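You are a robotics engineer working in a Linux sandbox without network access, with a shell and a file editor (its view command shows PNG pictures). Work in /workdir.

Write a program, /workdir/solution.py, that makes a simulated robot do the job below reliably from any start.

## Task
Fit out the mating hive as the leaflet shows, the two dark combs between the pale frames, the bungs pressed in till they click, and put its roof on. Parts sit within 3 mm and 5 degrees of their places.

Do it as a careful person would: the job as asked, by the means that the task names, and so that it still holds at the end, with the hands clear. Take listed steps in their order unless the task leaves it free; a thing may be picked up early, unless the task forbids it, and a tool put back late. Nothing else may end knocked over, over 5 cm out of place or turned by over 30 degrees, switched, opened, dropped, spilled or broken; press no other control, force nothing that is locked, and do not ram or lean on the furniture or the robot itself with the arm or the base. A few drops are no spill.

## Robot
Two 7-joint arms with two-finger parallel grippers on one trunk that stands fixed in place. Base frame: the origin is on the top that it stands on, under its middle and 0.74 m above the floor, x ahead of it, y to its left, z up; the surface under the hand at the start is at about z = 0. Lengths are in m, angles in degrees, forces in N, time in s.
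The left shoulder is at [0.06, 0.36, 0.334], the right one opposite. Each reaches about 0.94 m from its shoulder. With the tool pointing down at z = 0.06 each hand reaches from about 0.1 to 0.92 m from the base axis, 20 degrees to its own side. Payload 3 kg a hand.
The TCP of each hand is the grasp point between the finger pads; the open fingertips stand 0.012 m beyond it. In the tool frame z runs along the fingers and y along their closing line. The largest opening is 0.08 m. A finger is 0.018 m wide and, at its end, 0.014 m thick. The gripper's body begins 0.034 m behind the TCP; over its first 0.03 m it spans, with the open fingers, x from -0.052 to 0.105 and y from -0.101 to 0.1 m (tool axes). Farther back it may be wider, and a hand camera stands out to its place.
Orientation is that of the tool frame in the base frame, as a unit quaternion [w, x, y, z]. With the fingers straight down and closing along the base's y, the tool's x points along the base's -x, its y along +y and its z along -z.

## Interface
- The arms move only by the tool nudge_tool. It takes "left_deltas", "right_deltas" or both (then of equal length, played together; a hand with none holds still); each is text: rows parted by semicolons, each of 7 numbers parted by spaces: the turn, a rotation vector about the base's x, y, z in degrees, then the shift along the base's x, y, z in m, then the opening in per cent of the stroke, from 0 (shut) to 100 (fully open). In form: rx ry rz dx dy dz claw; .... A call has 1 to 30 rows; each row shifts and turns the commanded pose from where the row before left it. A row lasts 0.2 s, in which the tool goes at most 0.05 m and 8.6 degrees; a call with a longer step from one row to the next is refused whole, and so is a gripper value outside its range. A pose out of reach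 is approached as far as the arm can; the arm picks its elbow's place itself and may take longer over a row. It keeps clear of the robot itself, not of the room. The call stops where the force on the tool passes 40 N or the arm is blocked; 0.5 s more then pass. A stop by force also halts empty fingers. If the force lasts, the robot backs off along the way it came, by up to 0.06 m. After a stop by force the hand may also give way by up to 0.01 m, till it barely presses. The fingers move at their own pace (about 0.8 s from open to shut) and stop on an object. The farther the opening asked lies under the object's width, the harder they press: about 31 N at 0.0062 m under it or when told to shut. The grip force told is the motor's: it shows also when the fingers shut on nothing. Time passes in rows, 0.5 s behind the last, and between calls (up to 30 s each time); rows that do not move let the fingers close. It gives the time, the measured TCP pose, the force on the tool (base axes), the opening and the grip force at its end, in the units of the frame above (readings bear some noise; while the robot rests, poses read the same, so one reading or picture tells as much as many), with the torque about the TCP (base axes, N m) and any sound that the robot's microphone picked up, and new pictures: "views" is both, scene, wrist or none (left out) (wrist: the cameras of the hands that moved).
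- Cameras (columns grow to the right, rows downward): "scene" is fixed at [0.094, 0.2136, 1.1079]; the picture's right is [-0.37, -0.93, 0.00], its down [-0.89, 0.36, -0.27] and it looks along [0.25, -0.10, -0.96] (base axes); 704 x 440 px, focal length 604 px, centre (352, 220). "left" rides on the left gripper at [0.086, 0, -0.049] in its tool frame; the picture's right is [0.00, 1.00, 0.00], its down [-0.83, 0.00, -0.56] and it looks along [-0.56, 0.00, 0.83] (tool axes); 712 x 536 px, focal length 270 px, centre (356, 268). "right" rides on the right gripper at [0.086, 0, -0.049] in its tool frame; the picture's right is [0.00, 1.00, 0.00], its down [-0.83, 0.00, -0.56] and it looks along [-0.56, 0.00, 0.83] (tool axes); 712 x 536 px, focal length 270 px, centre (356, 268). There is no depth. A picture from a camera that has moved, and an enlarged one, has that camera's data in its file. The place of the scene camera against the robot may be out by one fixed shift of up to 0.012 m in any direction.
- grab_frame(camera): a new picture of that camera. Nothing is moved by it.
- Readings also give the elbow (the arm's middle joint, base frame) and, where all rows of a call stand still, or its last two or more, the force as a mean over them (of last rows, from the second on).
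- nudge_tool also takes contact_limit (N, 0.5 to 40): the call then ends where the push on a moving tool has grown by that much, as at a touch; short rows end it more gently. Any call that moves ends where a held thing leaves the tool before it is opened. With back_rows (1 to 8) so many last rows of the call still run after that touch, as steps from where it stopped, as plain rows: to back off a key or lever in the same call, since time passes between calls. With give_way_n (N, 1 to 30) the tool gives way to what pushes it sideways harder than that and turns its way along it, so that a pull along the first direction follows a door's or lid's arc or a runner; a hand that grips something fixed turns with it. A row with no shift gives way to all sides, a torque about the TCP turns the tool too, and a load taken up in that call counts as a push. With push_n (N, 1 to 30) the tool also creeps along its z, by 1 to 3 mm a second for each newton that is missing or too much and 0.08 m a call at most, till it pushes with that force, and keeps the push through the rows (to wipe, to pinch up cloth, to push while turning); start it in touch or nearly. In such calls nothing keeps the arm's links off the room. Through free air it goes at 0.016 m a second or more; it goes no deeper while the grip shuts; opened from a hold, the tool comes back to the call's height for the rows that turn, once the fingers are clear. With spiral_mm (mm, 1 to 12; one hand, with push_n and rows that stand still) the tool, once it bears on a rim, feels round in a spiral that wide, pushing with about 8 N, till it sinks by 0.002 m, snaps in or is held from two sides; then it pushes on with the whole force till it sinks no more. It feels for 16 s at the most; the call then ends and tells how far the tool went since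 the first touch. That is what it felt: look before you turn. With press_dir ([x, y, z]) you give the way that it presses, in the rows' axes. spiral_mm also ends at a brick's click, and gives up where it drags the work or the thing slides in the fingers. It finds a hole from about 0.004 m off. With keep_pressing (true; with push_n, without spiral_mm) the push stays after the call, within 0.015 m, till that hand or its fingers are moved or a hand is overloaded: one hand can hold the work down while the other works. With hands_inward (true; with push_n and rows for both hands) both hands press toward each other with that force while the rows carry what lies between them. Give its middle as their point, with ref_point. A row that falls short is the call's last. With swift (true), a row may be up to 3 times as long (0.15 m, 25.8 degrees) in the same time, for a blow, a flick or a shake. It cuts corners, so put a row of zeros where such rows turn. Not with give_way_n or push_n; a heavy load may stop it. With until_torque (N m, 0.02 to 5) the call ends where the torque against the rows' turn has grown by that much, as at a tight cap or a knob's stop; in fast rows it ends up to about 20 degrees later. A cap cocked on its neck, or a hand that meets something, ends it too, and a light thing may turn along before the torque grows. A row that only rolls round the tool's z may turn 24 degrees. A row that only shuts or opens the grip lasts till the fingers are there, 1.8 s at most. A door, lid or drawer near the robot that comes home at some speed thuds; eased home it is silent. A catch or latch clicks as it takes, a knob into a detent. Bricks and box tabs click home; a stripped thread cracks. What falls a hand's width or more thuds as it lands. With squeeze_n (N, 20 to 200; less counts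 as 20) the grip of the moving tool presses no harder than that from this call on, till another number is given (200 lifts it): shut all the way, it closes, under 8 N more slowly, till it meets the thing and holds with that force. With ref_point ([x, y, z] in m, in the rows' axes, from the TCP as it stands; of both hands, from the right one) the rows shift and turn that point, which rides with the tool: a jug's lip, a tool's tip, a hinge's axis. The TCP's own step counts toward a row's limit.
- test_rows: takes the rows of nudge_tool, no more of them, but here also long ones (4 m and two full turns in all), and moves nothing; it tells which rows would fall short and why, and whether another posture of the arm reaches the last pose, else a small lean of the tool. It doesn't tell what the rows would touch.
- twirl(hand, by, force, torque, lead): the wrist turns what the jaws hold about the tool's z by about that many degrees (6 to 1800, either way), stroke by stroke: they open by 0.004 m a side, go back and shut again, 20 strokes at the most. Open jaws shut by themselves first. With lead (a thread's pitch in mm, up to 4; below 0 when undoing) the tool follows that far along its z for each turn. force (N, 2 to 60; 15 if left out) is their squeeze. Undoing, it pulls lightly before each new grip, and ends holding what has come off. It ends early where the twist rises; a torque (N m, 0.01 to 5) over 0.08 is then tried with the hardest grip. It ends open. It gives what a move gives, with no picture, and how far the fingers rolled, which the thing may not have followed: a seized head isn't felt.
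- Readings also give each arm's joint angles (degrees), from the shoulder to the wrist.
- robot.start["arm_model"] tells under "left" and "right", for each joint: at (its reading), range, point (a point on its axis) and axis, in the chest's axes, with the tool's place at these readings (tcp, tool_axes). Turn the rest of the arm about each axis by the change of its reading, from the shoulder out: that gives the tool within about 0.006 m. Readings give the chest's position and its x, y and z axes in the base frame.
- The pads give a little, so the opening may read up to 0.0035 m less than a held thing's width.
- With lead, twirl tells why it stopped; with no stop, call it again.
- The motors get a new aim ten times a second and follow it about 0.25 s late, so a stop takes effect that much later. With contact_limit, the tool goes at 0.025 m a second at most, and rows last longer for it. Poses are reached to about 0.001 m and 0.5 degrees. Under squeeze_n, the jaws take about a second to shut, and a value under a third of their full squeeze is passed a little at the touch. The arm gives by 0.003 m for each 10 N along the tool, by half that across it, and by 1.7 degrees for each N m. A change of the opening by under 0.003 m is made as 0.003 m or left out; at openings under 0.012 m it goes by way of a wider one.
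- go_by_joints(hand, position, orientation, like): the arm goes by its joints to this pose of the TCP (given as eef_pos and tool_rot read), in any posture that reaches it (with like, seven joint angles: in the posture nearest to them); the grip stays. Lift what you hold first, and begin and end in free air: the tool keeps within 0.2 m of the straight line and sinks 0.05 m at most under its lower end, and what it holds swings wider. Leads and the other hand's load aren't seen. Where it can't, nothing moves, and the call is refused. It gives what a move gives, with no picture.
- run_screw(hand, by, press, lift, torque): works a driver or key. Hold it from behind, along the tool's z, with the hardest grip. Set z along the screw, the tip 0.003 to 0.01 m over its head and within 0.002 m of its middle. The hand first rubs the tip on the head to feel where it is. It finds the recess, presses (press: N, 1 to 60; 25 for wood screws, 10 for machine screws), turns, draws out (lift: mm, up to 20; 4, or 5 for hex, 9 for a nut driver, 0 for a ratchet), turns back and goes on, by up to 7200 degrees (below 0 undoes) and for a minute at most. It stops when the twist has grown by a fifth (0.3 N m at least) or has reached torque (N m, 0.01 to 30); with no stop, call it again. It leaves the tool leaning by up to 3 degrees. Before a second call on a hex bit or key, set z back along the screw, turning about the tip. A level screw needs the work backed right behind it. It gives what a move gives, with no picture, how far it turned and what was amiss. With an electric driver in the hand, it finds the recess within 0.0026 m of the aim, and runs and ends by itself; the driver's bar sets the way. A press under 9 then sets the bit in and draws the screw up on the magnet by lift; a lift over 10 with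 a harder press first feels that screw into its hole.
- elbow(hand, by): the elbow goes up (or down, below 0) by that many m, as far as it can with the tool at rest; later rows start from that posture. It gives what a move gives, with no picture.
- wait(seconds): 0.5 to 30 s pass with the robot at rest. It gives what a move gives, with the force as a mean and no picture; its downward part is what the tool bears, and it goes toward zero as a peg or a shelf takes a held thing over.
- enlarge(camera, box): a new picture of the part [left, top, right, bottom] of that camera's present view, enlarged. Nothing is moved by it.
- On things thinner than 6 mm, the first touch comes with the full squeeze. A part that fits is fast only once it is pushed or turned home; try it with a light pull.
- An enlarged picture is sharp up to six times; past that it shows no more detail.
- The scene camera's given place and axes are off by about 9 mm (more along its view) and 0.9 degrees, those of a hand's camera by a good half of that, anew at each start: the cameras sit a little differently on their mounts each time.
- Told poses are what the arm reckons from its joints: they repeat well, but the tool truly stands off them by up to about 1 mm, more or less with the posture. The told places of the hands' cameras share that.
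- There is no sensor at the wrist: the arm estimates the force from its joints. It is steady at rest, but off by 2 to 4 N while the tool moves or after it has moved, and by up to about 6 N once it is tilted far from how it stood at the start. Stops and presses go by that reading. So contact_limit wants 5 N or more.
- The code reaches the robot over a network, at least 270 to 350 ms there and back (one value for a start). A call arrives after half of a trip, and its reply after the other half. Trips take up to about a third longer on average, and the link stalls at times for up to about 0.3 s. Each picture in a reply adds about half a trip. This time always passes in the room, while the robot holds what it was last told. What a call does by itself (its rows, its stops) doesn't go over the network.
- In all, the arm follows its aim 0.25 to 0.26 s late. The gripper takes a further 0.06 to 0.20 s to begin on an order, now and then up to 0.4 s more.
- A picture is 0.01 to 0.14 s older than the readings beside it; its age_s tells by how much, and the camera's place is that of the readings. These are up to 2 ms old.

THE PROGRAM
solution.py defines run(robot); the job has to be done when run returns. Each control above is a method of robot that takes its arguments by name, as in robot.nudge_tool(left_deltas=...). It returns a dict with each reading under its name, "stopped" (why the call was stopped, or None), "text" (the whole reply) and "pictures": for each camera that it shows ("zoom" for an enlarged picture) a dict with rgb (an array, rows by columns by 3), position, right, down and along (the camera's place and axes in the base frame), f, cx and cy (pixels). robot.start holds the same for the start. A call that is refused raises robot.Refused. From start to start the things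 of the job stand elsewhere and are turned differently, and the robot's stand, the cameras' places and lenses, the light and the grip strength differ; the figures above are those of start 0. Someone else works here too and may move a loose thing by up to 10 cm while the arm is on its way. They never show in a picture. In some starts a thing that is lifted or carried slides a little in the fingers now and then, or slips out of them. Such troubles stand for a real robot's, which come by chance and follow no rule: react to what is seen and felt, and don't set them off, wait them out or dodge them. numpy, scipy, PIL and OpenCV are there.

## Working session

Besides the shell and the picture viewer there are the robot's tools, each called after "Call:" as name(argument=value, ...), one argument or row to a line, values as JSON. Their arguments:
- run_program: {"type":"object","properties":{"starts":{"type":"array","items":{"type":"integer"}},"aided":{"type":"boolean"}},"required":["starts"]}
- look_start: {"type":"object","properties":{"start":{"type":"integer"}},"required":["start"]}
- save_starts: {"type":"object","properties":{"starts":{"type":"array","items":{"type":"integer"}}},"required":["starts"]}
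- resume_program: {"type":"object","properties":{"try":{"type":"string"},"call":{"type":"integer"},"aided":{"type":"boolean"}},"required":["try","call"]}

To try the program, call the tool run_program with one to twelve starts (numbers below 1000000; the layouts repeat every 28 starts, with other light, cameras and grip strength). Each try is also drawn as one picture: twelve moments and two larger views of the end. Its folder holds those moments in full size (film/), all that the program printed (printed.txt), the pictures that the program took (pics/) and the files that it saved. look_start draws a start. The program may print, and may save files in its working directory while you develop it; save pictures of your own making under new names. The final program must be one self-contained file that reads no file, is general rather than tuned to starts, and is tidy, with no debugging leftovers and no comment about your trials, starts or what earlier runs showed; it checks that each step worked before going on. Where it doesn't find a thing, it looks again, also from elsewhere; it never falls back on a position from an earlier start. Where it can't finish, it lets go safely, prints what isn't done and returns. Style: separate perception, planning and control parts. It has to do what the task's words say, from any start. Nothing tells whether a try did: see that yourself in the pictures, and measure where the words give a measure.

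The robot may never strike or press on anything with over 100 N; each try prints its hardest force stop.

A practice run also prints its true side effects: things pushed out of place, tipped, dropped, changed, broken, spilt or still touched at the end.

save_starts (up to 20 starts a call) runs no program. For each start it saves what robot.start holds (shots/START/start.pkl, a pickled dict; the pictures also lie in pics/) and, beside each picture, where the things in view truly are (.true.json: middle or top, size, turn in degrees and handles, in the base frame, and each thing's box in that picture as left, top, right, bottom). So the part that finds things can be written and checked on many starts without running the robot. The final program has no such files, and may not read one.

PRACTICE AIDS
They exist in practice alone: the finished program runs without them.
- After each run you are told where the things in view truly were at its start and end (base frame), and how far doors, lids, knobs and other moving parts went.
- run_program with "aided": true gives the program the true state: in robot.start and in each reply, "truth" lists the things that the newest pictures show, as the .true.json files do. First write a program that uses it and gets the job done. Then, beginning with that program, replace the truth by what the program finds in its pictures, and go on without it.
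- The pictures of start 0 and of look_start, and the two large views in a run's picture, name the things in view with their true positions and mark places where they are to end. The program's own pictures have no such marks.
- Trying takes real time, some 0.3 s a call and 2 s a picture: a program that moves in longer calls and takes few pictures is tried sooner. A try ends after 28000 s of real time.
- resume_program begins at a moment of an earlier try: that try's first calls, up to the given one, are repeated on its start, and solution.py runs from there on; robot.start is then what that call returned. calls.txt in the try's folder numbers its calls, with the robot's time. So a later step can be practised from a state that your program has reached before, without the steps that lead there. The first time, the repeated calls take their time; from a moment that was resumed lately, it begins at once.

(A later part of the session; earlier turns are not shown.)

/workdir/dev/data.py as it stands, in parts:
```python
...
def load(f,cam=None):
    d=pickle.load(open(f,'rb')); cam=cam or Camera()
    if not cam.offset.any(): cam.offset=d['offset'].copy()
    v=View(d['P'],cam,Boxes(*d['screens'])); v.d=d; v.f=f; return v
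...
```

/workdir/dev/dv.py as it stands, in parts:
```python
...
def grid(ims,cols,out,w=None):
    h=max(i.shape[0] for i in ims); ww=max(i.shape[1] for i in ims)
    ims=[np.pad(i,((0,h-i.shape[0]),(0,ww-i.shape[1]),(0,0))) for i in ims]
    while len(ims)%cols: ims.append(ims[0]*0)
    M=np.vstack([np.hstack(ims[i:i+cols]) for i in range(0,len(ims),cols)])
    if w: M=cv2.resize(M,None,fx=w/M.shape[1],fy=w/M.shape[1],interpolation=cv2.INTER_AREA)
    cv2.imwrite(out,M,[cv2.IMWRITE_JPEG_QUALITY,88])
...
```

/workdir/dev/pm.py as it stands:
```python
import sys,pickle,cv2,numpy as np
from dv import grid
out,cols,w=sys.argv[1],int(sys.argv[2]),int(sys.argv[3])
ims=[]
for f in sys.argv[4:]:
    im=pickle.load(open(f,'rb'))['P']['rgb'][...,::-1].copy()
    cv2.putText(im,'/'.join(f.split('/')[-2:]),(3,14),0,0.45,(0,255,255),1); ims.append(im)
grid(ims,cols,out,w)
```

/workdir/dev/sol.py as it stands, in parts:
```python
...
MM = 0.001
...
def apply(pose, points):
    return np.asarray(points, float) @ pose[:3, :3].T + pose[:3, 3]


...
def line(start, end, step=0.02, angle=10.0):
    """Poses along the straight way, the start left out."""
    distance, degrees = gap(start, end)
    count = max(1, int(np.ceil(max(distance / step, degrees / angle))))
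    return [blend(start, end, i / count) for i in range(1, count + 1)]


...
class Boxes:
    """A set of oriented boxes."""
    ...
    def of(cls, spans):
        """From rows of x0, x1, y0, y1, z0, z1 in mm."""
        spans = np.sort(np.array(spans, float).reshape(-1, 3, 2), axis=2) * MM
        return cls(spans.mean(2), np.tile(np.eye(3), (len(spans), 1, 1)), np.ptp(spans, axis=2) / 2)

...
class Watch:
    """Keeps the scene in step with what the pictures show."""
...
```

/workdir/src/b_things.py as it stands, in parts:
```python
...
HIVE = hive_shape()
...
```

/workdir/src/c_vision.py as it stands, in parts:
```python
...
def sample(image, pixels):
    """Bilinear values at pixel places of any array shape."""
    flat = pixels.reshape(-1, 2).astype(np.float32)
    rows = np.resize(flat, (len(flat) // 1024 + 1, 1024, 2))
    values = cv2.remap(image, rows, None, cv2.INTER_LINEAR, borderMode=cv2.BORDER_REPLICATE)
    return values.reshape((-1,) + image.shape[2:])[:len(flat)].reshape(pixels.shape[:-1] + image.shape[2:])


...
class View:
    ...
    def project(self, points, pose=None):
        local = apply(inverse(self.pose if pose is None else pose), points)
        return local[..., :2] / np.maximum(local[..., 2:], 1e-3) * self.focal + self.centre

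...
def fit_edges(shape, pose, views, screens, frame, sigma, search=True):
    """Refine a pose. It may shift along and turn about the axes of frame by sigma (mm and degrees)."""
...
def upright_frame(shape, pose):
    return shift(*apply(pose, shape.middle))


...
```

```bash
cd /workdir && cat src/g_control.py dev/hook.py dev/mk.sh dev/lg.sh dev/dv.py dev/data.py; cat src/e_arm.py | head -70
```

```text
# =====================================================================================
# Control
# =====================================================================================

class Link:
    """The robot's interface and its latest reply."""

    def __init__(self, robot):
        self.robot, self.reply = robot, robot.start

    def call(self, control, **arguments):
        try:
            self.reply = {**self.reply, **getattr(self.robot, control)(**arguments)}
        except self.robot.Refused as refusal:
            raise Trouble(f"{control} was refused: {refusal}") from None
        return self.reply


class Hand:
    """One arm with its gripper and camera."""

    STROKE = 0.08

    def __init__(self, link, name):
        self.link, self.name = link, name
        self.arm = Arm(link.reply["arm_model"][name], np.array(link.reply["chest position"]))
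        self.side = np.sign(self.arm.shoulder[1])
        self.camera, self.mount = Camera(), inverse(self.tool) @ camera_pose(link.reply["pictures"][name])
        self.aim, self.opening = self.tool, self.STROKE
        self.load = self.grasp = None
        self.stroke = None  # the straight way that the tool is on

    def _reading(self, name):
        return np.array(self.link.reply[f"{self.name}_{name}"])

    @property
    def tool(self):
        pose = shift(*self._reading("eef_pos"))
        pose[:3, :3] = Rotation.from_quat(np.roll(self._reading("tool_rot"), -1)).as_matrix()
        return pose

    @property
    def joints(self):
        return self._reading("joint angles")

    @property
    def width(self):
        return float(self._reading("grip_width"))

    @property
    def force(self):
        return self._reading("force")

    @property
    def body(self):
        """The hand and what it holds, in the tool frame."""
        held = [self.load.shape.boxes.at(inverse(self.grasp.tool))] if self.load else []
        return Boxes.join([hand_boxes(self.width)] + held)

    @property
    def load_pose(self):
        return self.tool @ inverse(self.grasp.tool)

    @property
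    def holds_on(self):
        return abs(self.width - self.grasp.hold.width * MM + MM) < 4 * MM

    def go(self, posture, tool=None):
        """Go to a posture by the joints."""
        tool = self.arm.tool(posture) if tool is None else tool
        reply = self.link.call("go_by_joints", hand=self.name, position=tool[:3, 3].tolist(), like=posture.tolist(),
                               orientation=np.roll(Rotation.from_matrix(tool[:3, :3]).as_quat(), 1).tolist())
        self.aim = tool
        if reply["stopped"] or gap(tool, self.tool)[0] > 0.01:
            self.aim = self.tool
            raise Trouble(f"the {self.name} arm didn't arrive: {reply['stopped']}")
        self.check_load()

    def play(self, poses, **options):
        """Move through poses, one a row. Returns why it stopped early, or None."""
        for first in range(0, len(poses), 30):
            way = [self.aim] + poses[first:first + 30]
            rows = [(*rotation_between(a, b), *(b - a)[:3, 3], 100 * self.opening / self.STROKE)
                    for a, b in zip(way, way[1:])]
            text = "; ".join(" ".join(f"{value:.6f}" for value in row) for row in rows)
            reply = self.link.call("nudge_tool", **{f"{self.name}_deltas": text}, views="none", **options)
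            self.aim = way[-1]
            if reply["stopped"] or "out of reach" in reply["text"]:
                fine = [pose for a, b in zip(way, way[1:]) for pose in line(a, b, step=0.25 * MM)]
                self.aim = min(fine, key=lambda pose: np.linalg.norm((pose - self.tool)[:3, 3]))
                return reply["stopped"] or "out of reach"
        return None

    def move(self, pose, step=0.03):
        """Move straight through free air."""
        reason = self.play(line(self.aim, pose, step, angle=6.0))
        self.check_load()
        if reason:
            raise Trouble(f"the {self.name} hand was stopped: {reason}")
        if gap(self.aim, self.tool)[0] > 1.5 * MM:
            self.aim = self.tool

    def feel(self, poses, force=6.0, step=0.004):
        """Move slowly through poses. Returns whether a touch ended the move."""
        way = [self.aim] + poses
        reason = self.play([pose for a, b in zip(way, way[1:]) for pose in line(a, b, step, 2.0)], contact_limit=force)
        self.check_load()
        if reason == "out of reach":
            raise Trouble(f"the {self.name} hand can't reach its aim")
        return reason is not None

    def trimmed(self, pose):
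        """The aim that brings the tool to a pose, given how far it now lags its aim."""
        aim = pose.copy()
        aim[:3, :3] = self.aim[:3, :3] @ self.tool[:3, :3].T @ pose[:3, :3]
        return shift(*(self.aim - self.tool)[:3, 3]) @ aim

    def set_opening(self, opening):
        self.opening = float(np.clip(opening, 0.0, self.STROKE))
        self.play([self.aim])

    def grip(self, thing, grasp):
        self.set_opening(0.0)
        self.grasp = grasp
        if not self.holds_on:
            self.set_opening(grasp.opening)
            raise Trouble(f"the {self.name} hand missed the {thing.name}")
        self.load = thing

    def let_go(self, spare=None):
        self.set_opening(self.grasp.opening if spare is None else self.grasp.hold.width * MM + spare)
        self.load = None

    def check_load(self):
        if self.load and not self.holds_on:
            thing, self.load = self.load, None
            raise Trouble(f"the {thing.name} slipped out of the {self.name} hand")

    def look(self, other):
        """A picture by this hand's camera."""
        picture = self.link.call("grab_frame", camera=self.name)["pictures"][self.name]
        return View(picture, self.camera, self._screens(other))

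    def _screens(self, other):
        """The parts of the robot that can be in this camera's way."""
        own = Boxes.join([finger_boxes(self.width).grown(MM), Boxes.of([(-33, 26, -105, 105, -125, -34)])]).at(self.tool)
        centres = np.vstack([self.arm.spheres(self.joints)[Arm.TRUNK], other.arm.spheres(other.joints)])
        radii = np.r_[Arm.RADII[Arm.TRUNK], Arm.RADII]
        links = Boxes(centres, np.tile(np.eye(3), (len(radii), 1, 1)), np.outer(radii, np.ones(3)))
        return Boxes.join([own, links, hand_boxes(other.width).at(other.tool), Scene.POST, Scene.FEET])




# ---- development hook
import pickle as _pickle, time as _time
from PIL import Image as _Image
np.set_printoptions(precision=2, suppress=True, linewidth=200)
_LOG = open("log.txt", "w")
_COUNT = [0]
def LOG(*a):
    print(*a, file=_LOG, flush=True)
def _show(T):
    return f"{(T[:3,3]*1000).round(1)} {Rotation.from_matrix(T[:3,:3]).as_euler('xyz',degrees=True).round(2)}"
def _true_pose(t):
    n,c,yaw=t['name'],np.array(t['centre']),t['yaw']
    if n=='mating hive': return shift(c[0],c[1],0)@turn('z',yaw+90)@shift(.0175,0,0)
    if n=='entrance gate': return shift(*c)@turn('z',yaw+90)@turn('y',-t['tilt'])@shift(0.01,0,-.05)
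    if n=='leaflet': return shift(c[0],c[1],0)@turn('z',yaw+90)@shift(-.0965,0,0)@turn('y',33)
    return shift(c[0],c[1],t['foot_top_z'][0])@turn('z',yaw+90)
_NAMES={'mating hive':['hive'],'frame rack':['rack'],'leaflet':['leaflet'],'entrance gate':['gate'],'queen excluder':['excluder'],'syrup feeder':['feeder'],'comb frame':['first comb','second comb'],'foundation frame':['first pale frame','second pale frame'],'crown board':['crown board'],'cork bung':['first bung','second bung'],'hive roof':['roof']}
def _use_truth(sc,tr):
    by={t.name:t for t in sc.things}; used={}
    for t in sorted(tr,key=lambda t:t['centre'][1]):
        k=used.get(t['name'],0); used[t['name']]=k+1
        if k<len(_NAMES[t['name']]): by[_NAMES[t['name']][k]].pose=_true_pose(t)
_call = Link.call
def _logged(self, control, **k):
    _COUNT[0] += 1
    try:
        r = _call(self, control, **k)
    except Trouble as e:
        LOG(f"#{_COUNT[0]} REFUSED", e); raise
    h = k.get("hand") or k.get("camera") or ("left" if "left_deltas" in k else "right")
    if control in ("grab_frame", "enlarge"):
        LOG(f"#{_COUNT[0]} t={r['t']} {control} {h}")
    else:
        n = k.get(h + "_deltas", "").count(";") + 1
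        extra = {a: b for a, b in k.items() if a not in ("hand", "position", "orientation", "like", "views", "left_deltas", "right_deltas")}
        snd = [l for l in r["text"].split("\n") if any(w in l.lower() for w in ("sound", "click", "thud", "reach", "short", "spiral", "left the", "sank", "felt"))]
        LOG(f"#{_COUNT[0]} t={r['t']} {control[:5]} {h[0]} n={n} {extra or ''} p={np.array(r[h+'_eef_pos'])*1000} F={np.array(r[h+'_force'])} M={np.array(r[h+'_torque'])} w={r[h+'_grip_width']*1000:.1f} {r['stopped'] or ''} {snd or ''}")
    return r
Link.call = _logged
_View_init = View.__init__
def _saving(self, picture, camera, screens):
    _View_init(self, picture, camera, screens)
    self.tag = _COUNT[0]
    r = {k: v for k, v in _LINK[0].reply.items() if k not in ("pictures",)}
    _pickle.dump(dict(P=picture, reply=r, offset=camera.offset.copy(), screens=(screens.centres, screens.axes, screens.halves),
                      poses={t.name: t.pose for t in _SCENE[0].things}), open(f"v{_COUNT[0]:03d}.pkl", "wb"))
View.__init__ = _saving
_LINK, _SCENE = [None], [None]
_Link_init, _Scene_init = Link.__init__, Scene.__init__
def _li(self, robot): _Link_init(self, robot); _LINK[0] = self
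def _si(self): _Scene_init(self); _SCENE[0] = self
Link.__init__, Scene.__init__ = _li, _si
import functools as _ft, builtins as _bi
def print(*a, **k):
    if "file" not in k: LOG("PRINT", *a)
    _bi.print(*a, **k)
def _rel(A, B):
    d = inverse(A) @ B
    return f"d={(d[:3,3]*1000).round(2)} r={Rotation.from_matrix(d[:3,:3]).as_rotvec(degrees=True).round(2)}"
_SHAPES = {id(v): k for k, v in list(globals().items()) if isinstance(v, Shape)}
_fit_edges, _QUIET = fit_edges, [0]
def fit_edges(shape, pose, views, screens, frame, sigma, search=True):
    f = _fit_edges(shape, pose, views, screens, frame, sigma, search)
    if not _QUIET[0]:
        LOG(f"    fit {_SHAPES[id(shape)]} s={sigma[0]} sup={f.support:.2f} n={f.count} {_rel(pose, f.pose)} -> {_show(f.pose)}")
        _pickle.dump((_SHAPES[id(shape)], pose, f.pose, frame, sigma, (screens.centres, screens.axes, screens.halves), views[-1].camera.offset), open(f"v{views[-1].tag:03d}.fits", "ab"))
    return f
def _quiet(owner, name, after=None):
    f = getattr(owner, name) if owner else globals()[name]
    def g(*a, **k):
        _QUIET[0] += 1; t0 = _time.process_time()
        try: r = f(*a, **k)
        finally: _QUIET[0] -= 1
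        if after: after(r, _time.process_time() - t0, *a)
        return r
    setattr(owner, name, g) if owner else globals().__setitem__(name, g)
_quiet(None, "calibrate", lambda r, t, cam, *a: LOG("  calib", _show(r), cam.offset * 1000))
_quiet(Search, "best", lambda r, t, s, *a: LOG(f"  best {_SHAPES[id(s.shape)]} sup={r.support:.2f} col={r.colour:.2f} n={r.count} {_show(r.pose)} {t:.1f}s"))
_quiet(Watch, "notice_changes", lambda r, t, *a: r and LOG("  changes", [x.name for x in r]))
def _plan_log(r, t, *a):
    thing, p = r
    if isinstance(p, Slide): LOG(f"PLAN slide {thing.name} {p.hand.name} cost {p.cost:.1f} {_rel(thing.pose, p.motion @ thing.pose)} {t:.1f}s")
    else: LOG(f"PLAN {'fit' if p.final else 'relay'} {thing.name} {p.hand.name} cost {p.cost:.1f} tilt {np.degrees(np.arcsin(p.pick.contact[2,0])):.0f} {p.grasp.hold} {t:.1f}s")
_quiet(Planner, "next_move", _plan_log)
def _announce(name):
    f = getattr(Job, name)
    def g(*a, **k):
        LOG("STEP", name); return f(*a, **k)
    setattr(Job, name, g)
for _n in ("take", "hand_over", "insert", "press_bung", "check_seated", "recover", "slide", "set_down", "preview_seat"):
    if hasattr(Job, _n): _announce(_n)
_do_step = Job.do_step
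def _saved_step(self, part):
    _pickle.dump(dict(poses={t.name: t.pose for t in self.scene.things}, centre=self.scene.centre, fitted=[t.name for t in self.scene.fitted], call=_COUNT[0],
                      hands=[(h.camera.offset, h.camera.table_colour, h.mount, h.aim, h.opening) for h in self.hands]), open(f"state{len(self.scene.fitted):02d}.pkl", "wb"))
    LOG(f"==== {part.name} (after call {_COUNT[0]})")
    return _do_step(self, part)
Job.do_step = _saved_step
#!/bin/sh
# usage: mk.sh [probe.py]  -> solution.py with the development hook
cd /workdir; cat src/*.py > dev/sol.py; cat src/*.py dev/hook.py $1 > solution.py; python3 -m py_compile solution.py
#!/bin/sh
# compact log
sed -E "s/ +/ /g; s/\[ /[/g; s/ \]/]/g; s/'contact_limit'/cl/; s/ M=\[[^]]*\]//; s/ -> .*//; s/t=[0-9.]+ //" "$1" | grep -v grab_frame
import pickle,time,json,glob,os
from sol import *
np.set_printoptions(precision=4,suppress=True,linewidth=200)
def toolpose(r,h):
    q=r[h+'_tool_rot']; T=shift(*r[h+'_eef_pos']); T[:3,:3]=Rotation.from_quat([q[1],q[2],q[3],q[0]]).as_matrix(); return T
def oldview(f,h,cam):
    d=pickle.load(open(f+'.pkl','rb')); r=d['last']
    return View(d['P'],cam,hand_boxes(r[h+'_grip_width']).at(toolpose(r,h)))
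def overlay(view,items,sc=1.5,screens=None):
    im=cv2.resize(view.image.clip(0,255).astype(np.uint8),None,fx=sc,fy=sc,interpolation=cv2.INTER_CUBIC)[...,::-1].copy()
    for shape,pose in items:
        t=trace(view,shape,pose,screens or Boxes.of([]),0.003)
        if t is None: continue
        o,s=t.peaks(np.zeros(len(t.pixels)),1.0)
        for p,oo,ss in zip(t.pixels,o,s):
            u=((p+.5)*sc-.5)*16
            cv2.circle(im,(int(u[0]),int(u[1])),18,(0,255,0) if abs(oo)<1.3 and ss>.2 else (255,0,255),-1,cv2.LINE_AA,4)
    return im
def grid(ims,cols,out,w=None):
    h=max(i.shape[0] for i in ims); ww=max(i.shape[1] for i in ims)
    ims=[np.pad(i,((0,h-i.shape[0]),(0,ww-i.shape[1]),(0,0))) for i in ims]
    while len(ims)%cols: ims.append(ims[0]*0)
    M=np.vstack([np.hstack(ims[i:i+cols]) for i in range(0,len(ims),cols)])
    if w: M=cv2.resize(M,None,fx=w/M.shape[1],fy=w/M.shape[1],interpolation=cv2.INTER_AREA)
    cv2.imwrite(out,M,[cv2.IMWRITE_JPEG_QUALITY,88])
def show(T):
    return f"{(T[:3,3]*1000).round(1)} {Rotation.from_matrix(T[:3,:3]).as_euler('xyz',degrees=True).round(2)}"
from plan import *
def load(f,cam=None):
    d=pickle.load(open(f,'rb')); cam=cam or Camera()
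    if not cam.offset.any(): cam.offset=d['offset'].copy()
    v=View(d['P'],cam,Boxes(*d['screens'])); v.d=d; v.f=f; return v
def start_of(f): return int(f.split('_start')[1].split('/')[0].split('_')[0])
def scene_of(v):
    s=start_of(v.f); full=full_scene(s%28); 
    if 'truth' in v.d['reply']:
        loose=true_scene(v.d['reply']['truth'])
        for a,b in zip(full.things,loose.things):
            if b.pose is not None: a.pose=b.pose
    if s%28==16 and full.parts[0].pose[2,3]<0.03: full.parts[0].pose=shift(.469,-.018,.012)@turn('z',-13+90)@turn('y',90)@shift(.01,0,-.05)
    return full
# =====================================================================================
# Planning
# =====================================================================================

class Arm:
    """The kinematics of one arm. Joint angles are given as the robot reads them."""

    UPPER = np.array([0.0825, 0, 0.316])
    FORE = np.array([-0.0825, 0, 0.384])
    WRIST = np.array([-0.088, 0, 0.207])
    RADII = np.array([0.085, 0.065, 0.06, 0.062, 0.062, 0.062, 0.06, 0.06, 0.062, 0.062, 0.058, 0.058, 0.055,
                      0.06, 0.052, 0.052])
    TRUNK = slice(0, 8)
    LIMB = slice(6, None)
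    STRAIN_LIMIT = 7.0
    ROLLS = np.radians(np.arange(-207.0, 118.0, 2.0))

    def __init__(self, model, chest):
        self.shoulder = np.array(model["point"][0]) + chest
        self.limits = np.array(model["range"])
        mirror = np.sign(model["axis"][0][2])
        self.signs = np.array([mirror, 1, mirror, 1, mirror, 1, mirror])

    def links(self, joints):
        """The orientations of the seven links, for one posture or many."""
        angles = np.radians(np.asarray(joints) * self.signs)
        return list(itertools.accumulate((about(axis, angles[..., i]) for i, axis in enumerate("zyzyzyz")), np.matmul))

    def tool(self, joints):
        links = self.links(joints)
        pose = np.tile(np.eye(4), np.shape(joints)[:-1] + (1, 1))
        pose[..., :3, 3] = self.shoulder + links[2] @ self.UPPER + links[3] @ self.FORE + links[5] @ self.WRIST
        pose[..., :3, :3] = links[6]
        return pose

    def spheres(self, joints):
        """Centres of the spheres (of RADII) that cover the arm from its foot to its wrist."""
        links = self.links(joints)
        elbow = self.shoulder + links[2] @ self.UPPER
        wrist, shoulder = elbow + links[3] @ self.FORE, self.shoulder + 0 * elbow
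        side = self.signs[0] * links[4][..., 1]
        return np.stack([shoulder - [0, 0, 0.3], shoulder - [0, 0, 0.2], shoulder - [0, 0, 0.11],
                         shoulder + 0.07 * links[1][..., 1], shoulder - 0.07 * links[1][..., 1],
                         shoulder + 0.1 * links[1][..., 2], shoulder + 0.19 * links[1][..., 2],
                         shoulder + 0.27 * links[1][..., 2], elbow + 0.055 * links[3][..., 1],
                         elbow - 0.055 * links[3][..., 1], wrist - 0.28 * links[3][..., 2],
                         wrist - 0.19 * links[3][..., 2], wrist - 0.1 * links[3][..., 2] + 0.06 * side, wrist,
                         wrist + 0.07 * side, wrist + links[5] @ [-0.088, 0, -0.03]], axis=-2)

    def follow(self, joints, poses):
        """The postures that track poses with the least joint motion, as the arm does, from several first postures."""
        path = []
        for pose in poses:
            for _ in range(2):
                links = self.links(joints)
                upper, fore, wrist = links[2] @ self.UPPER, links[3] @ self.FORE, links[5] @ self.WRIST
                levers = np.stack([upper + fore + wrist] * 3 + [fore + wrist, wrist, wrist, 0 * wrist], axis=1)
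                axes = np.stack([link[..., 1 if i % 2 else 2] for i, link in enumerate(links)], axis=1)
                jacobian = np.concatenate([np.cross(axes, levers), axes], axis=2) * self.signs[:, None]
                twist = Rotation.from_matrix(pose[:3, :3] @ links[6].transpose(0, 2, 1)).as_rotvec()
                error = np.hstack([pose[:3, 3] - self.shoulder - levers[:, 0], twist])[..., None]
                damped = jacobian.transpose(0, 2, 1) @ jacobian + 1e-5 * np.eye(6)
                joints = joints + np.degrees(jacobian @ np.linalg.solve(damped, error))[..., 0]
            path.append(joints)
        return np.stack(path, axis=1)

    def postures(self, tool):
        """All postures within the joints' ranges that put the tool at a pose."""
        roll = np.tile(self.ROLLS * self.signs[6], 2)
        hand = tool[:3, :3] @ about("z", -roll)
```

```bash
cd /workdir && ls runs/017_start3 | tr '\n' ' '; echo; sh dev/lg.sh runs/017_start3/log.txt | awk '/==== first comb/,0' | cut -c1-170 | head -150
```

```text
calls.txt film film.png log.txt pics printed.txt solution.py state00.pkl state01.pkl state02.pkl state03.pkl state04.pkl state05.pkl state06.pkl v002.pkl v004.pkl v007.pkl v009.pkl v011.pkl v013.pkl v016.pkl v018.pkl v020.pkl v022.pkl v026.fits v026.pkl v028.fits v028.pkl v038.fits v038.pkl v041.fits v041.pkl v043.fits v043.pkl v051.fits v051.pkl v054.fits v054.pkl v061.fits v061.pkl v064.fits v064.pkl v066.fits v066.pkl v072.fits v072.pkl v075.fits v075.pkl v082.fits v082.pkl v085.fits v085.pkl v087.fits v087.pkl v093.fits v093.pkl v096.fits v096.pkl v103.fits v103.pkl v106.fits v106.pkl v108.fits v108.pkl v114.fits v114.pkl v117.fits v117.pkl v121.fits v121.pkl v128.fits v128.pkl v131.fits v131.pkl v133.fits v133.pkl v139.fits v139.pkl v142.fits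 v142.pkl v146.fits v146.pkl v149.fits v149.pkl v152.fits v152.pkl v155.fits v155.pkl v162.fits v162.pkl v165.fits v165.pkl v167.fits v167.pkl v173.fits v173.pkl v176.fits v176.pkl v180.fits v180.pkl v186.fits v186.pkl v189.fits v189.pkl v191.fits v191.pkl v197.fits v197.pkl v200.fits v200.pkl v204.fits v204.pkl v207.fits v207.pkl v213.fits v213.pkl 
==== first comb (after call 103)
PLAN fit first comb left cost 0.9 tilt -0 Hold(point=(0, 0, 100), axis=90, width=20, depth=12, spare=6, drop=0.0, cost=0.0, fits=True) 0.2s
STEP take
#104 nudge l n=1 p=[325.6 -278.7 269.] F=[-0.4 1.3 0.8] w=26.3 
#105 go_by l n=1 p=[487.5 65.1 270.1] F=[-1.3 0. 0.] w=26.3 
 fit COMB s=3 sup=1.00 n=119 d=[-0.35 0.04 0.98] r=[0.01 0.22 0.11]
#107 nudge l n=4 p=[487.7 64.4 154.2] F=[-1.4 0.2 0.4] w=26.3 
 fit COMB s=3 sup=1.00 n=121 d=[0.2 0.11 -0.18] r=[-0.03 -0.15 -0.03]
#109 nudge l n=12 {cl: 6.0} p=[487.5 64.5 109.1] F=[-1.2 0.9 0.8] w=26.3 
#110 nudge l n=1 p=[487.4 64.5 108.8] F=[-1.3 0.8 0.7] w=19.2 
#111 nudge l n=4 p=[487.2 64.7 138.2] F=[-1. 1.8 -1.5] w=19.2 
#112 nudge l n=5 p=[487.3 65.2 269.8] F=[0.1 1.7 -0.8] w=19.2 
STEP insert
#113 go_by l n=1 p=[325. -179.7 269.8] F=[-1.4 0.1 -0.1] w=19.2 
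 fit COMB s=2 sup=0.89 n=128 d=[1.74 0.05 -0.24] r=[0.48 -0.24 -0.37]
 fit HIVE s=1.5 sup=0.93 n=386 d=[0.29 0.04 0.21] r=[-0.06 -0.05 0.11]
#115 nudge l n=1 p=[326.5 -179. 270.2] F=[-1.6 -0.3 0.1] w=19.2 
#116 nudge l n=2 p=[326.6 -179.5 247.8] F=[-0.9 -0.2 1.] w=19.2 
 fit COMB s=2 sup=0.92 n=131 d=[-0.46 0.06 0.19] r=[0.03 0.08 0.46]
 fit HIVE s=1.5 sup=0.94 n=408 d=[0.43 0. 0.19] r=[-0.07 -0.06 0.07]
#118 nudge l n=12 {cl: 8.0} p=[326.5 -179.2 226.] F=[-1.7 -0.6 0.6] w=19.2 
#119 nudge l n=19 {cl: 8.0} p=[326.8 -179.9 152.9] F=[-1.4 0.4 0.5] w=19.2 
#120 nudge l n=1 p=[326.8 -179.9 153.2] F=[-1.4 0.4 0.6] w=19.2 
 fit COMB s=2 sup=0.99 n=110 d=[0.13 -0.35 0.15] r=[-0.03 -0.06 0.03]
 fit HIVE s=1.5 sup=0.93 n=332 d=[0.26 0.5 0.44] r=[-0.12 -0.07 0.1]
#122 nudge l n=12 {cl: 8.0} p=[326.1 -179.5 131.1] F=[0.4 -1.6 -0.8] w=19.2 
#123 nudge l n=2 {cl: 8.0} p=[326.4 -179.5 124.7] F=[-0.1 -0.3 0.5] w=19.2 
#124 nudge l n=1 p=[326. -178.9 124.2] F=[-0.5 0.4 0.4] w=22.2 
#125 nudge l n=4 p=[325.9 -178.8 154.1] F=[-0.1 0.7 0.1] w=22.2 
#126 nudge l n=4 p=[326.2 -178.7 270.5] F=[0.1 0. -1.2] w=22.2 
#127 nudge l n=1 p=[326.3 -179. 270.8] F=[0. 0.1 -0.6] w=79.8 
STEP check_seated
 fit HIVE s=1.5 sup=0.95 n=432 d=[0.24 -0.06 0.13] r=[-0.05 -0.06 0.1]
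 fit COMB s=1.5 sup=1.00 n=109 d=[-0.76 0.87 -0.06] r=[-0.04 0.23 0.23]
==== second comb (after call 128)
PLAN fit second comb left cost 1.2 tilt -0 Hold(point=(0, 0, 100), axis=90, width=20, depth=12, spare=6, drop=0.0, cost=0.0, fits=True) 0.3s
STEP take
#129 nudge l n=1 p=[326.3 -179. 270.7] F=[0. 0.1 -0.6] w=25.7 
#130 go_by l n=1 p=[484.9 105.1 270.] F=[-0.9 -1.4 -0.1] w=25.7 
 fit COMB s=3 sup=1.00 n=119 d=[-0.88 -0.04 1.13] r=[-0. 0.26 0.01]
#132 nudge l n=4 p=[484.7 104.4 154.] F=[0.9 0.4 0.5] w=25.7 
 fit COMB s=3 sup=1.00 n=122 d=[0.47 0.11 0.03] r=[0.04 -0.22 -0.06]
#134 nudge l n=12 {cl: 6.0} p=[484.7 105.2 108.7] F=[-0.5 0.6 0.5] w=25.7 
#135 nudge l n=1 p=[484.7 105.2 108.9] F=[-0.4 0.5 0.7] w=19.2 
#136 nudge l n=4 p=[484.8 104.9 139.1] F=[-0.1 0. -0.2] w=19.2 
#137 nudge l n=5 p=[484.8 105.3 270.4] F=[-0.3 0.1 -0.6] w=19.2 
STEP insert
#138 go_by l n=1 p=[324.7 -142.6 270.1] F=[0.4 1. 0.9] w=19.2 
 fit COMB s=2 sup=0.88 n=128 d=[1.27 0.12 -0.53] r=[0.06 -0.1 0.13]
 fit HIVE s=1.5 sup=0.95 n=386 d=[0.18 0.06 0.38] r=[-0.05 -0.04 0.07]
#140 nudge l n=1 p=[326.9 -142.2 270.] F=[0.2 1.1 0.3] w=19.2 
#141 nudge l n=2 p=[326.9 -142.1 247.2] F=[-1. -0.6 0.1] w=19.2 
 fit COMB s=2 sup=0.91 n=130 d=[0.03 0.06 0.04] r=[-0.01 -0.02 -0.09]
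 fit HIVE s=1.5 sup=0.94 n=408 d=[0.28 0.28 0.4] r=[-0.04 -0.04 0.08]
#143 nudge l n=12 {cl: 8.0} p=[326.4 -143.1 226.2] F=[-1.1 0. 0.6] w=19.2 
#144 nudge l n=19 {cl: 8.0} p=[326.1 -142.5 153.6] F=[-1.3 -0.2 0.4] w=19.2 
#145 nudge l n=1 p=[326.2 -142.6 154.] F=[-1.3 -0.2 0.4] w=19.2 
 fit COMB s=2 sup=0.91 n=110 d=[0.35 0.21 -0.09] r=[0.02 -0.03 0.01]
 fit HIVE s=1.5 sup=0.94 n=279 d=[0.21 0.4 0.54] r=[-0.11 -0.06 0.09]
#147 nudge l n=12 {cl: 8.0} p=[326.9 -142.5 134.8] F=[-0.6 -0.4 -0.2] w=19.2 stopped in row 12 (left hand): the force on the tool changed by as much as was asked; the com
#148 nudge l n=3 p=[326.7 -142. 152.9] F=[-1.7 0. -1.3] w=19.2 
 fit COMB s=2 sup=0.94 n=107 d=[-1.7 -0.14 -0.3] r=[-0.04 1.04 0.09]
 fit HIVE s=1.5 sup=0.93 n=277 d=[0.23 0.45 0.42] r=[-0.1 -0.06 0.08]
#150 nudge l n=12 {cl: 8.0} p=[326.9 -142.4 135.4] F=[-0.9 -0.5 0.6] w=19.2 stopped in row 12 (left hand): the force on the tool changed by as much as was asked; the comm
#151 nudge l n=3 p=[326.3 -141.5 152.6] F=[0.2 -0.3 -0.3] w=19.2 
 fit COMB s=2 sup=0.93 n=109 d=[-0.6 0.27 0.04] r=[0.02 0.37 0.11]
 fit HIVE s=1.5 sup=0.95 n=295 d=[0.19 0.26 0.49] r=[-0.12 -0.07 0.09]
#153 nudge l n=12 {cl: 8.0} p=[327.5 -143.2 144.3] F=[-0.1 -0.1 1.4] w=19.2 stopped in row 9 (left hand): the force on the tool changed by as much as was asked; the comma
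#154 nudge l n=2 p=[326.6 -142. 151.9] F=[-0.6 0.7 -0.9] w=19.2 
 fit COMB s=2 sup=0.95 n=109 d=[-3.67 -0.16 0.39] r=[0.02 2.18 0.21]
 fit HIVE s=1.5 sup=0.94 n=296 d=[0.18 0.5 0.69] r=[-0.13 -0.03 0.11]
#156 nudge l n=13 {cl: 8.0} p=[327. -143.4 131.9] F=[-2.1 -3.1 0.6] w=19.2 
#157 nudge l n=2 {cl: 8.0} p=[326.9 -143.4 125.4] F=[-1.8 -4.4 1.] w=19.2 
#158 nudge l n=1 p=[327. -143.4 125.] F=[-2.2 -0.8 0.3] w=22.2 
#159 nudge l n=4 p=[327.4 -142. 154.6] F=[-1.7 -0.3 -0.8] w=22.2 
#160 nudge l n=4 p=[327. -141.8 270.4] F=[0.1 0.5 -0.5] w=22.2 
#161 nudge l n=1 p=[327. -141.9 269.9] F=[0.1 0.5 -0.2] w=79.8 
STEP check_seated
 fit HIVE s=1.5 sup=0.95 n=494 d=[0.55 -0.61 0.31] r=[-0.06 -0.1 0.04]
 fit COMB s=1.5 sup=1.00 n=109 d=[-1.21 1.42 -0.29] r=[-0.04 0.06 -0.03]
==== first pale frame (after call 162)
PLAN fit first pale frame left cost 1.4 tilt -0 Hold(point=(0, 0, 100), axis=90, width=20, depth=7, spare=6, drop=8, cost=0.0, fits=True) 0.3s
STEP take
#163 nudge l n=1 p=[327. -141.9 270.] F=[0.1 0.5 -0.3] w=25.7 
#164 go_by l n=1 p=[482.6 143.2 269.8] F=[-2.2 1.2 0.6] w=25.7 
 fit FOUNDATION s=3 sup=0.97 n=119 d=[0.61 0.18 1.6] r=[-0.01 -0.46 -0.03]
#166 nudge l n=4 p=[482.3 144.9 159.6] F=[-1.8 0.5 -0.4] w=25.7 
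 fit FOUNDATION s=3 sup=0.96 n=120 d=[-0.7 0.4 -0.94] r=[-0.08 0.1 0.04]
#168 nudge l n=12 {cl: 6.0} p=[481.1 144.6 113.8] F=[-0.7 -0.1 -0.1] w=25.7 
#169 nudge l n=1 p=[481. 144.6 113.9] F=[-0.7 -0.2 0.1] w=19.1 
#170 nudge l n=4 p=[480.6 144.8 143.2] F=[-2. 1.1 -0.4] w=19.1 
#171 nudge l n=5 p=[480.8 144.5 270.2] F=[-2.1 0.6 -1.] w=19.1 
STEP insert
#172 go_by l n=1 p=[324.4 -217.5 269.9] F=[-0.6 1.2 -0.6] w=19.1 
 fit FOUNDATION s=2 sup=0.84 n=122 d=[-0.55 0.06 0.49] r=[-0.24 0.52 0.05]
 fit HIVE s=1.5 sup=0.94 n=364 d=[0.19 -0.4 0.41] r=[-0.01 -0.05 0.01]
#174 nudge l n=1 p=[324.7 -216.6 269.9] F=[-0.2 0.6 -1.] w=19.1 
#175 nudge l n=2 p=[325.1 -216.7 252.8] F=[-0.7 1.2 -0.3] w=19.1 
 fit FOUNDATION s=2 sup=0.93 n=119 d=[0.2 -0.63 -0.27] r=[0.06 -0.32 -0.07]
 fit HIVE s=1.5 sup=0.94 n=366 d=[0.29 -0.43 0.04] r=[-0.03 -0.06 0.06]
#177 nudge l n=13 {cl: 8.0} p=[325.2 -216.7 230.5] F=[-0.5 -0.1 0.5] w=19.1 
#178 nudge l n=19 {cl: 8.0} p=[325. -216.9 157.6] F=[-0.7 0.4 0.2] w=19.1 
#179 nudge l n=1 p=[325. -216.9 158.] F=[-0.7 0.4 0.1] w=19.1 
 fit FOUNDATION s=2 sup=0.90 n=106 d=[-0.55 -0.02 -0.41] r=[0.01 0.15 0.07]
 fit HIVE s=1.5 sup=0.94 n=256 d=[0.27 -0.25 0.14] r=[-0.1 -0.05 0.]
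#181 nudge l n=11 {cl: 8.0} p=[324.7 -216.7 139.] F=[-1.4 0.8 -1.] w=19.1 
#182 nudge l n=1 p=[324.7 -216.7 138.9] F=[-1.3 0.7 -0.6] w=22.1 
#183 nudge l n=4 p=[325.1 -216.8 168.7] F=[-1.2 1.2 -0.3] w=22.1 
#184 nudge l n=4 p=[325. -216.3 271.] F=[-1.6 1. -1.7] w=22.1 
#185 nudge l n=1 p=[324.7 -216.7 271.3] F=[-1.3 0.8 -1.3] w=80.0 
STEP check_seated
 fit HIVE s=1.5 sup=0.96 n=404 d=[0.12 -0.06 0.05] r=[-0.05 -0.04 0.02]
 fit FOUNDATION s=1.5 sup=1.00 n=109 d=[1.38 0.16 -0.12] r=[-0. -0.09 -0.09]
==== second pale frame (after call 186)
PLAN fit second pale frame left cost 1.3 tilt -0 Hold(point=(0, 0, 100), axis=90, width=20, depth=7, spare=6, drop=8, cost=0.0, fits=True) 0.3s
STEP take
#187 nudge l n=1 p=[324.7 -216.7 271.3] F=[-1.3 0.8 -1.3] w=25.7 
#188 go_by l n=1 p=[479.8 184. 270.7] F=[-1.9 -0.7 -0.8] w=25.7 
 fit FOUNDATION s=3 sup=1.00 n=119 d=[-1.04 0.23 1.04] r=[0.03 0.39 0.18]
#190 nudge l n=4 p=[479.3 184.6 159.6] F=[-1.9 0.8 0.] w=25.7 
 fit FOUNDATION s=3 sup=1.00 n=120 d=[0.6 -0.12 -0.57] r=[0.04 -0.2 -0.02]
#192 nudge l n=12 {cl: 6.0} p=[479.2 184.1 113.5] F=[-0.6 0.9 0.9] w=25.7 
#193 nudge l n=1 p=[479.2 184.1 113.7] F=[-0.7 0.8 1.] w=19.1 
#194 nudge l n=4 p=[478.7 184.2 143.5] F=[-1.4 0.8 -1.1] w=19.1 
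#195 nudge l n=5 p=[478.9 183.7 270.1] F=[-0.5 0.1 -1.2] w=19.1 
STEP insert
#196 go_by l n=1 p=[326.2 -104.8 270.2] F=[-1.2 0.5 -0.1] w=19.1 
 fit FOUNDATION s=2 sup=0.77 n=125 d=[-0.03 0.63 -1.46] r=[0.89 0.28 0.17]
 fit FOUNDATION s=8 sup=0.77 n=122 d=[3.08 -0.39 -0.73] r=[0.39 -1.45 -0.16]
 fit HIVE s=1.5 sup=0.94 n=334 d=[0.27 -0.61 -0.18] r=[0.04 0.09 0.04]
#198 nudge l n=1 p=[323.2 -105.5 269.5] F=[-1.1 0.6 -0.1] w=19.1 
#199 nudge l n=2 p=[323.4 -105.7 252.7] F=[-0.8 1.1 0.2] w=19.1 
 fit FOUNDATION s=2 sup=0.88 n=125 d=[-0.09 0.2 1.12] r=[0.11 -0.04 -0.07]
 fit HIVE s=1.5 sup=0.95 n=370 d=[0.28 -0.43 -0.04] r=[0.02 0.05 0.04]
#201 nudge l n=12 {cl: 8.0} p=[325.5 -105.5 230.5] F=[-0.1 0.2 0.1] w=19.1 
#202 nudge l n=19 {cl: 8.0} p=[325.4 -105.2 158.5] F=[-1.1 0.6 -0.4] w=19.1 
#203 nudge l n=1 p=[325.4 -105.2 158.7] F=[-1.1 0.7 -0.4] w=19.1 
 fit FOUNDATION s=2 sup=0.94 n=107 d=[1.42 0.14 0.05] r=[0.01 -0.9 -0.16]
 fit HIVE s=1.5 sup=0.89 n=252 d=[0.42 -0.53 -0.1] r=[0.01 -0.01 -0.04]
#205 nudge l n=11 {cl: 8.0} p=[325.6 -105.2 140.5] F=[-2.7 1.6 5.7] w=19.1 
#206 nudge l n=1 p=[325.7 -105.2 140.5] F=[-2.5 1.4 5.6] w=19.1 
 fit FOUNDATION s=2 sup=0.93 n=101 d=[0.06 -0.26 0.1] r=[-0.04 0.31 0.12]
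 fit HIVE s=1.5 sup=0.84 n=242 d=[0.63 -0.74 0.06] r=[0.02 -0.01 -0.07]
#208 nudge l n=3 {cl: 8.0} p=[325.7 -105.5 140.5] F=[-0.8 0.9 8.3] w=19.1 
#209 nudge l n=1 p=[325.7 -105.5 140.4] F=[-1.1 0.2 -0.1] w=22.1 
#210 nudge l n=4 p=[325.1 -104.7 166.4] F=[-1.3 -0.5 -0.2] w=22.1 
#211 nudge l n=4 p=[325.2 -104.6 269.9] F=[-0.6 -0.1 -0.4] w=22.1 
#212 nudge l n=1 p=[325.1 -104.8 269.5] F=[-0.5 -0.1 -0.3] w=80.0 
STEP check_seated
 fit HIVE s=1.5 sup=0.95 n=429 d=[0.45 -0.26 0.05] r=[0.05 0.03 -0.]
```

```bash
cd /workdir/dev && cat > notch.py <<'EOF'
from data import *
import sys
ims=[]
for n in sys.argv[1:]:
    v=load(n)
    P=v.d['poses']; hive=P['hive']
    f=fit_edges(HIVE,hive,[v],Boxes.of([]),upright_frame(HIVE,hive),Watch.STEADY); hive=f.pose
    # rectified liner top z=125 on both long sides
    for xs in ((60,84),(-84,-60)):
        ys=np.arange(-125,125,0.2); x=np.arange(*xs,0.2)
        Y,X=np.meshgrid(ys,x)
        pts=np.dstack([X,Y,np.full_like(X,125)])*MM
        im=sample(v.d['P']['rgb'].astype(np.float32),v.project(apply(hive,pts)))
        im=np.clip(im,0,255).astype(np.uint8)[...,::-1].copy()
        for y in range(-120,121,10):
            u=int((y+125)/0.2); cv2.line(im,(u,0),(u,10 if y%50 else 20),(255,0,0),1)
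            if y%20==0: cv2.putText(im,str(y),(u-10,32),0,0.4,(255,0,0))
        ims.append(im)
grid(ims,1,'/tmp/n.jpg')
EOF
python3 notch.py ../runs/017_start3/v103.pkl ../runs/017_start3/v082.pkl ../runs/017_start3/v128.pkl ../runs/017_start3/v213.pkl; python3 pm.py /tmp/m.jpg 2 1400 ../runs/017_start3/v103.pkl ../runs/017_start3/v128.pkl ../runs/017_start3/v186.pkl ../runs/017_start3/v213.pkl
```

```text
(no output)
```

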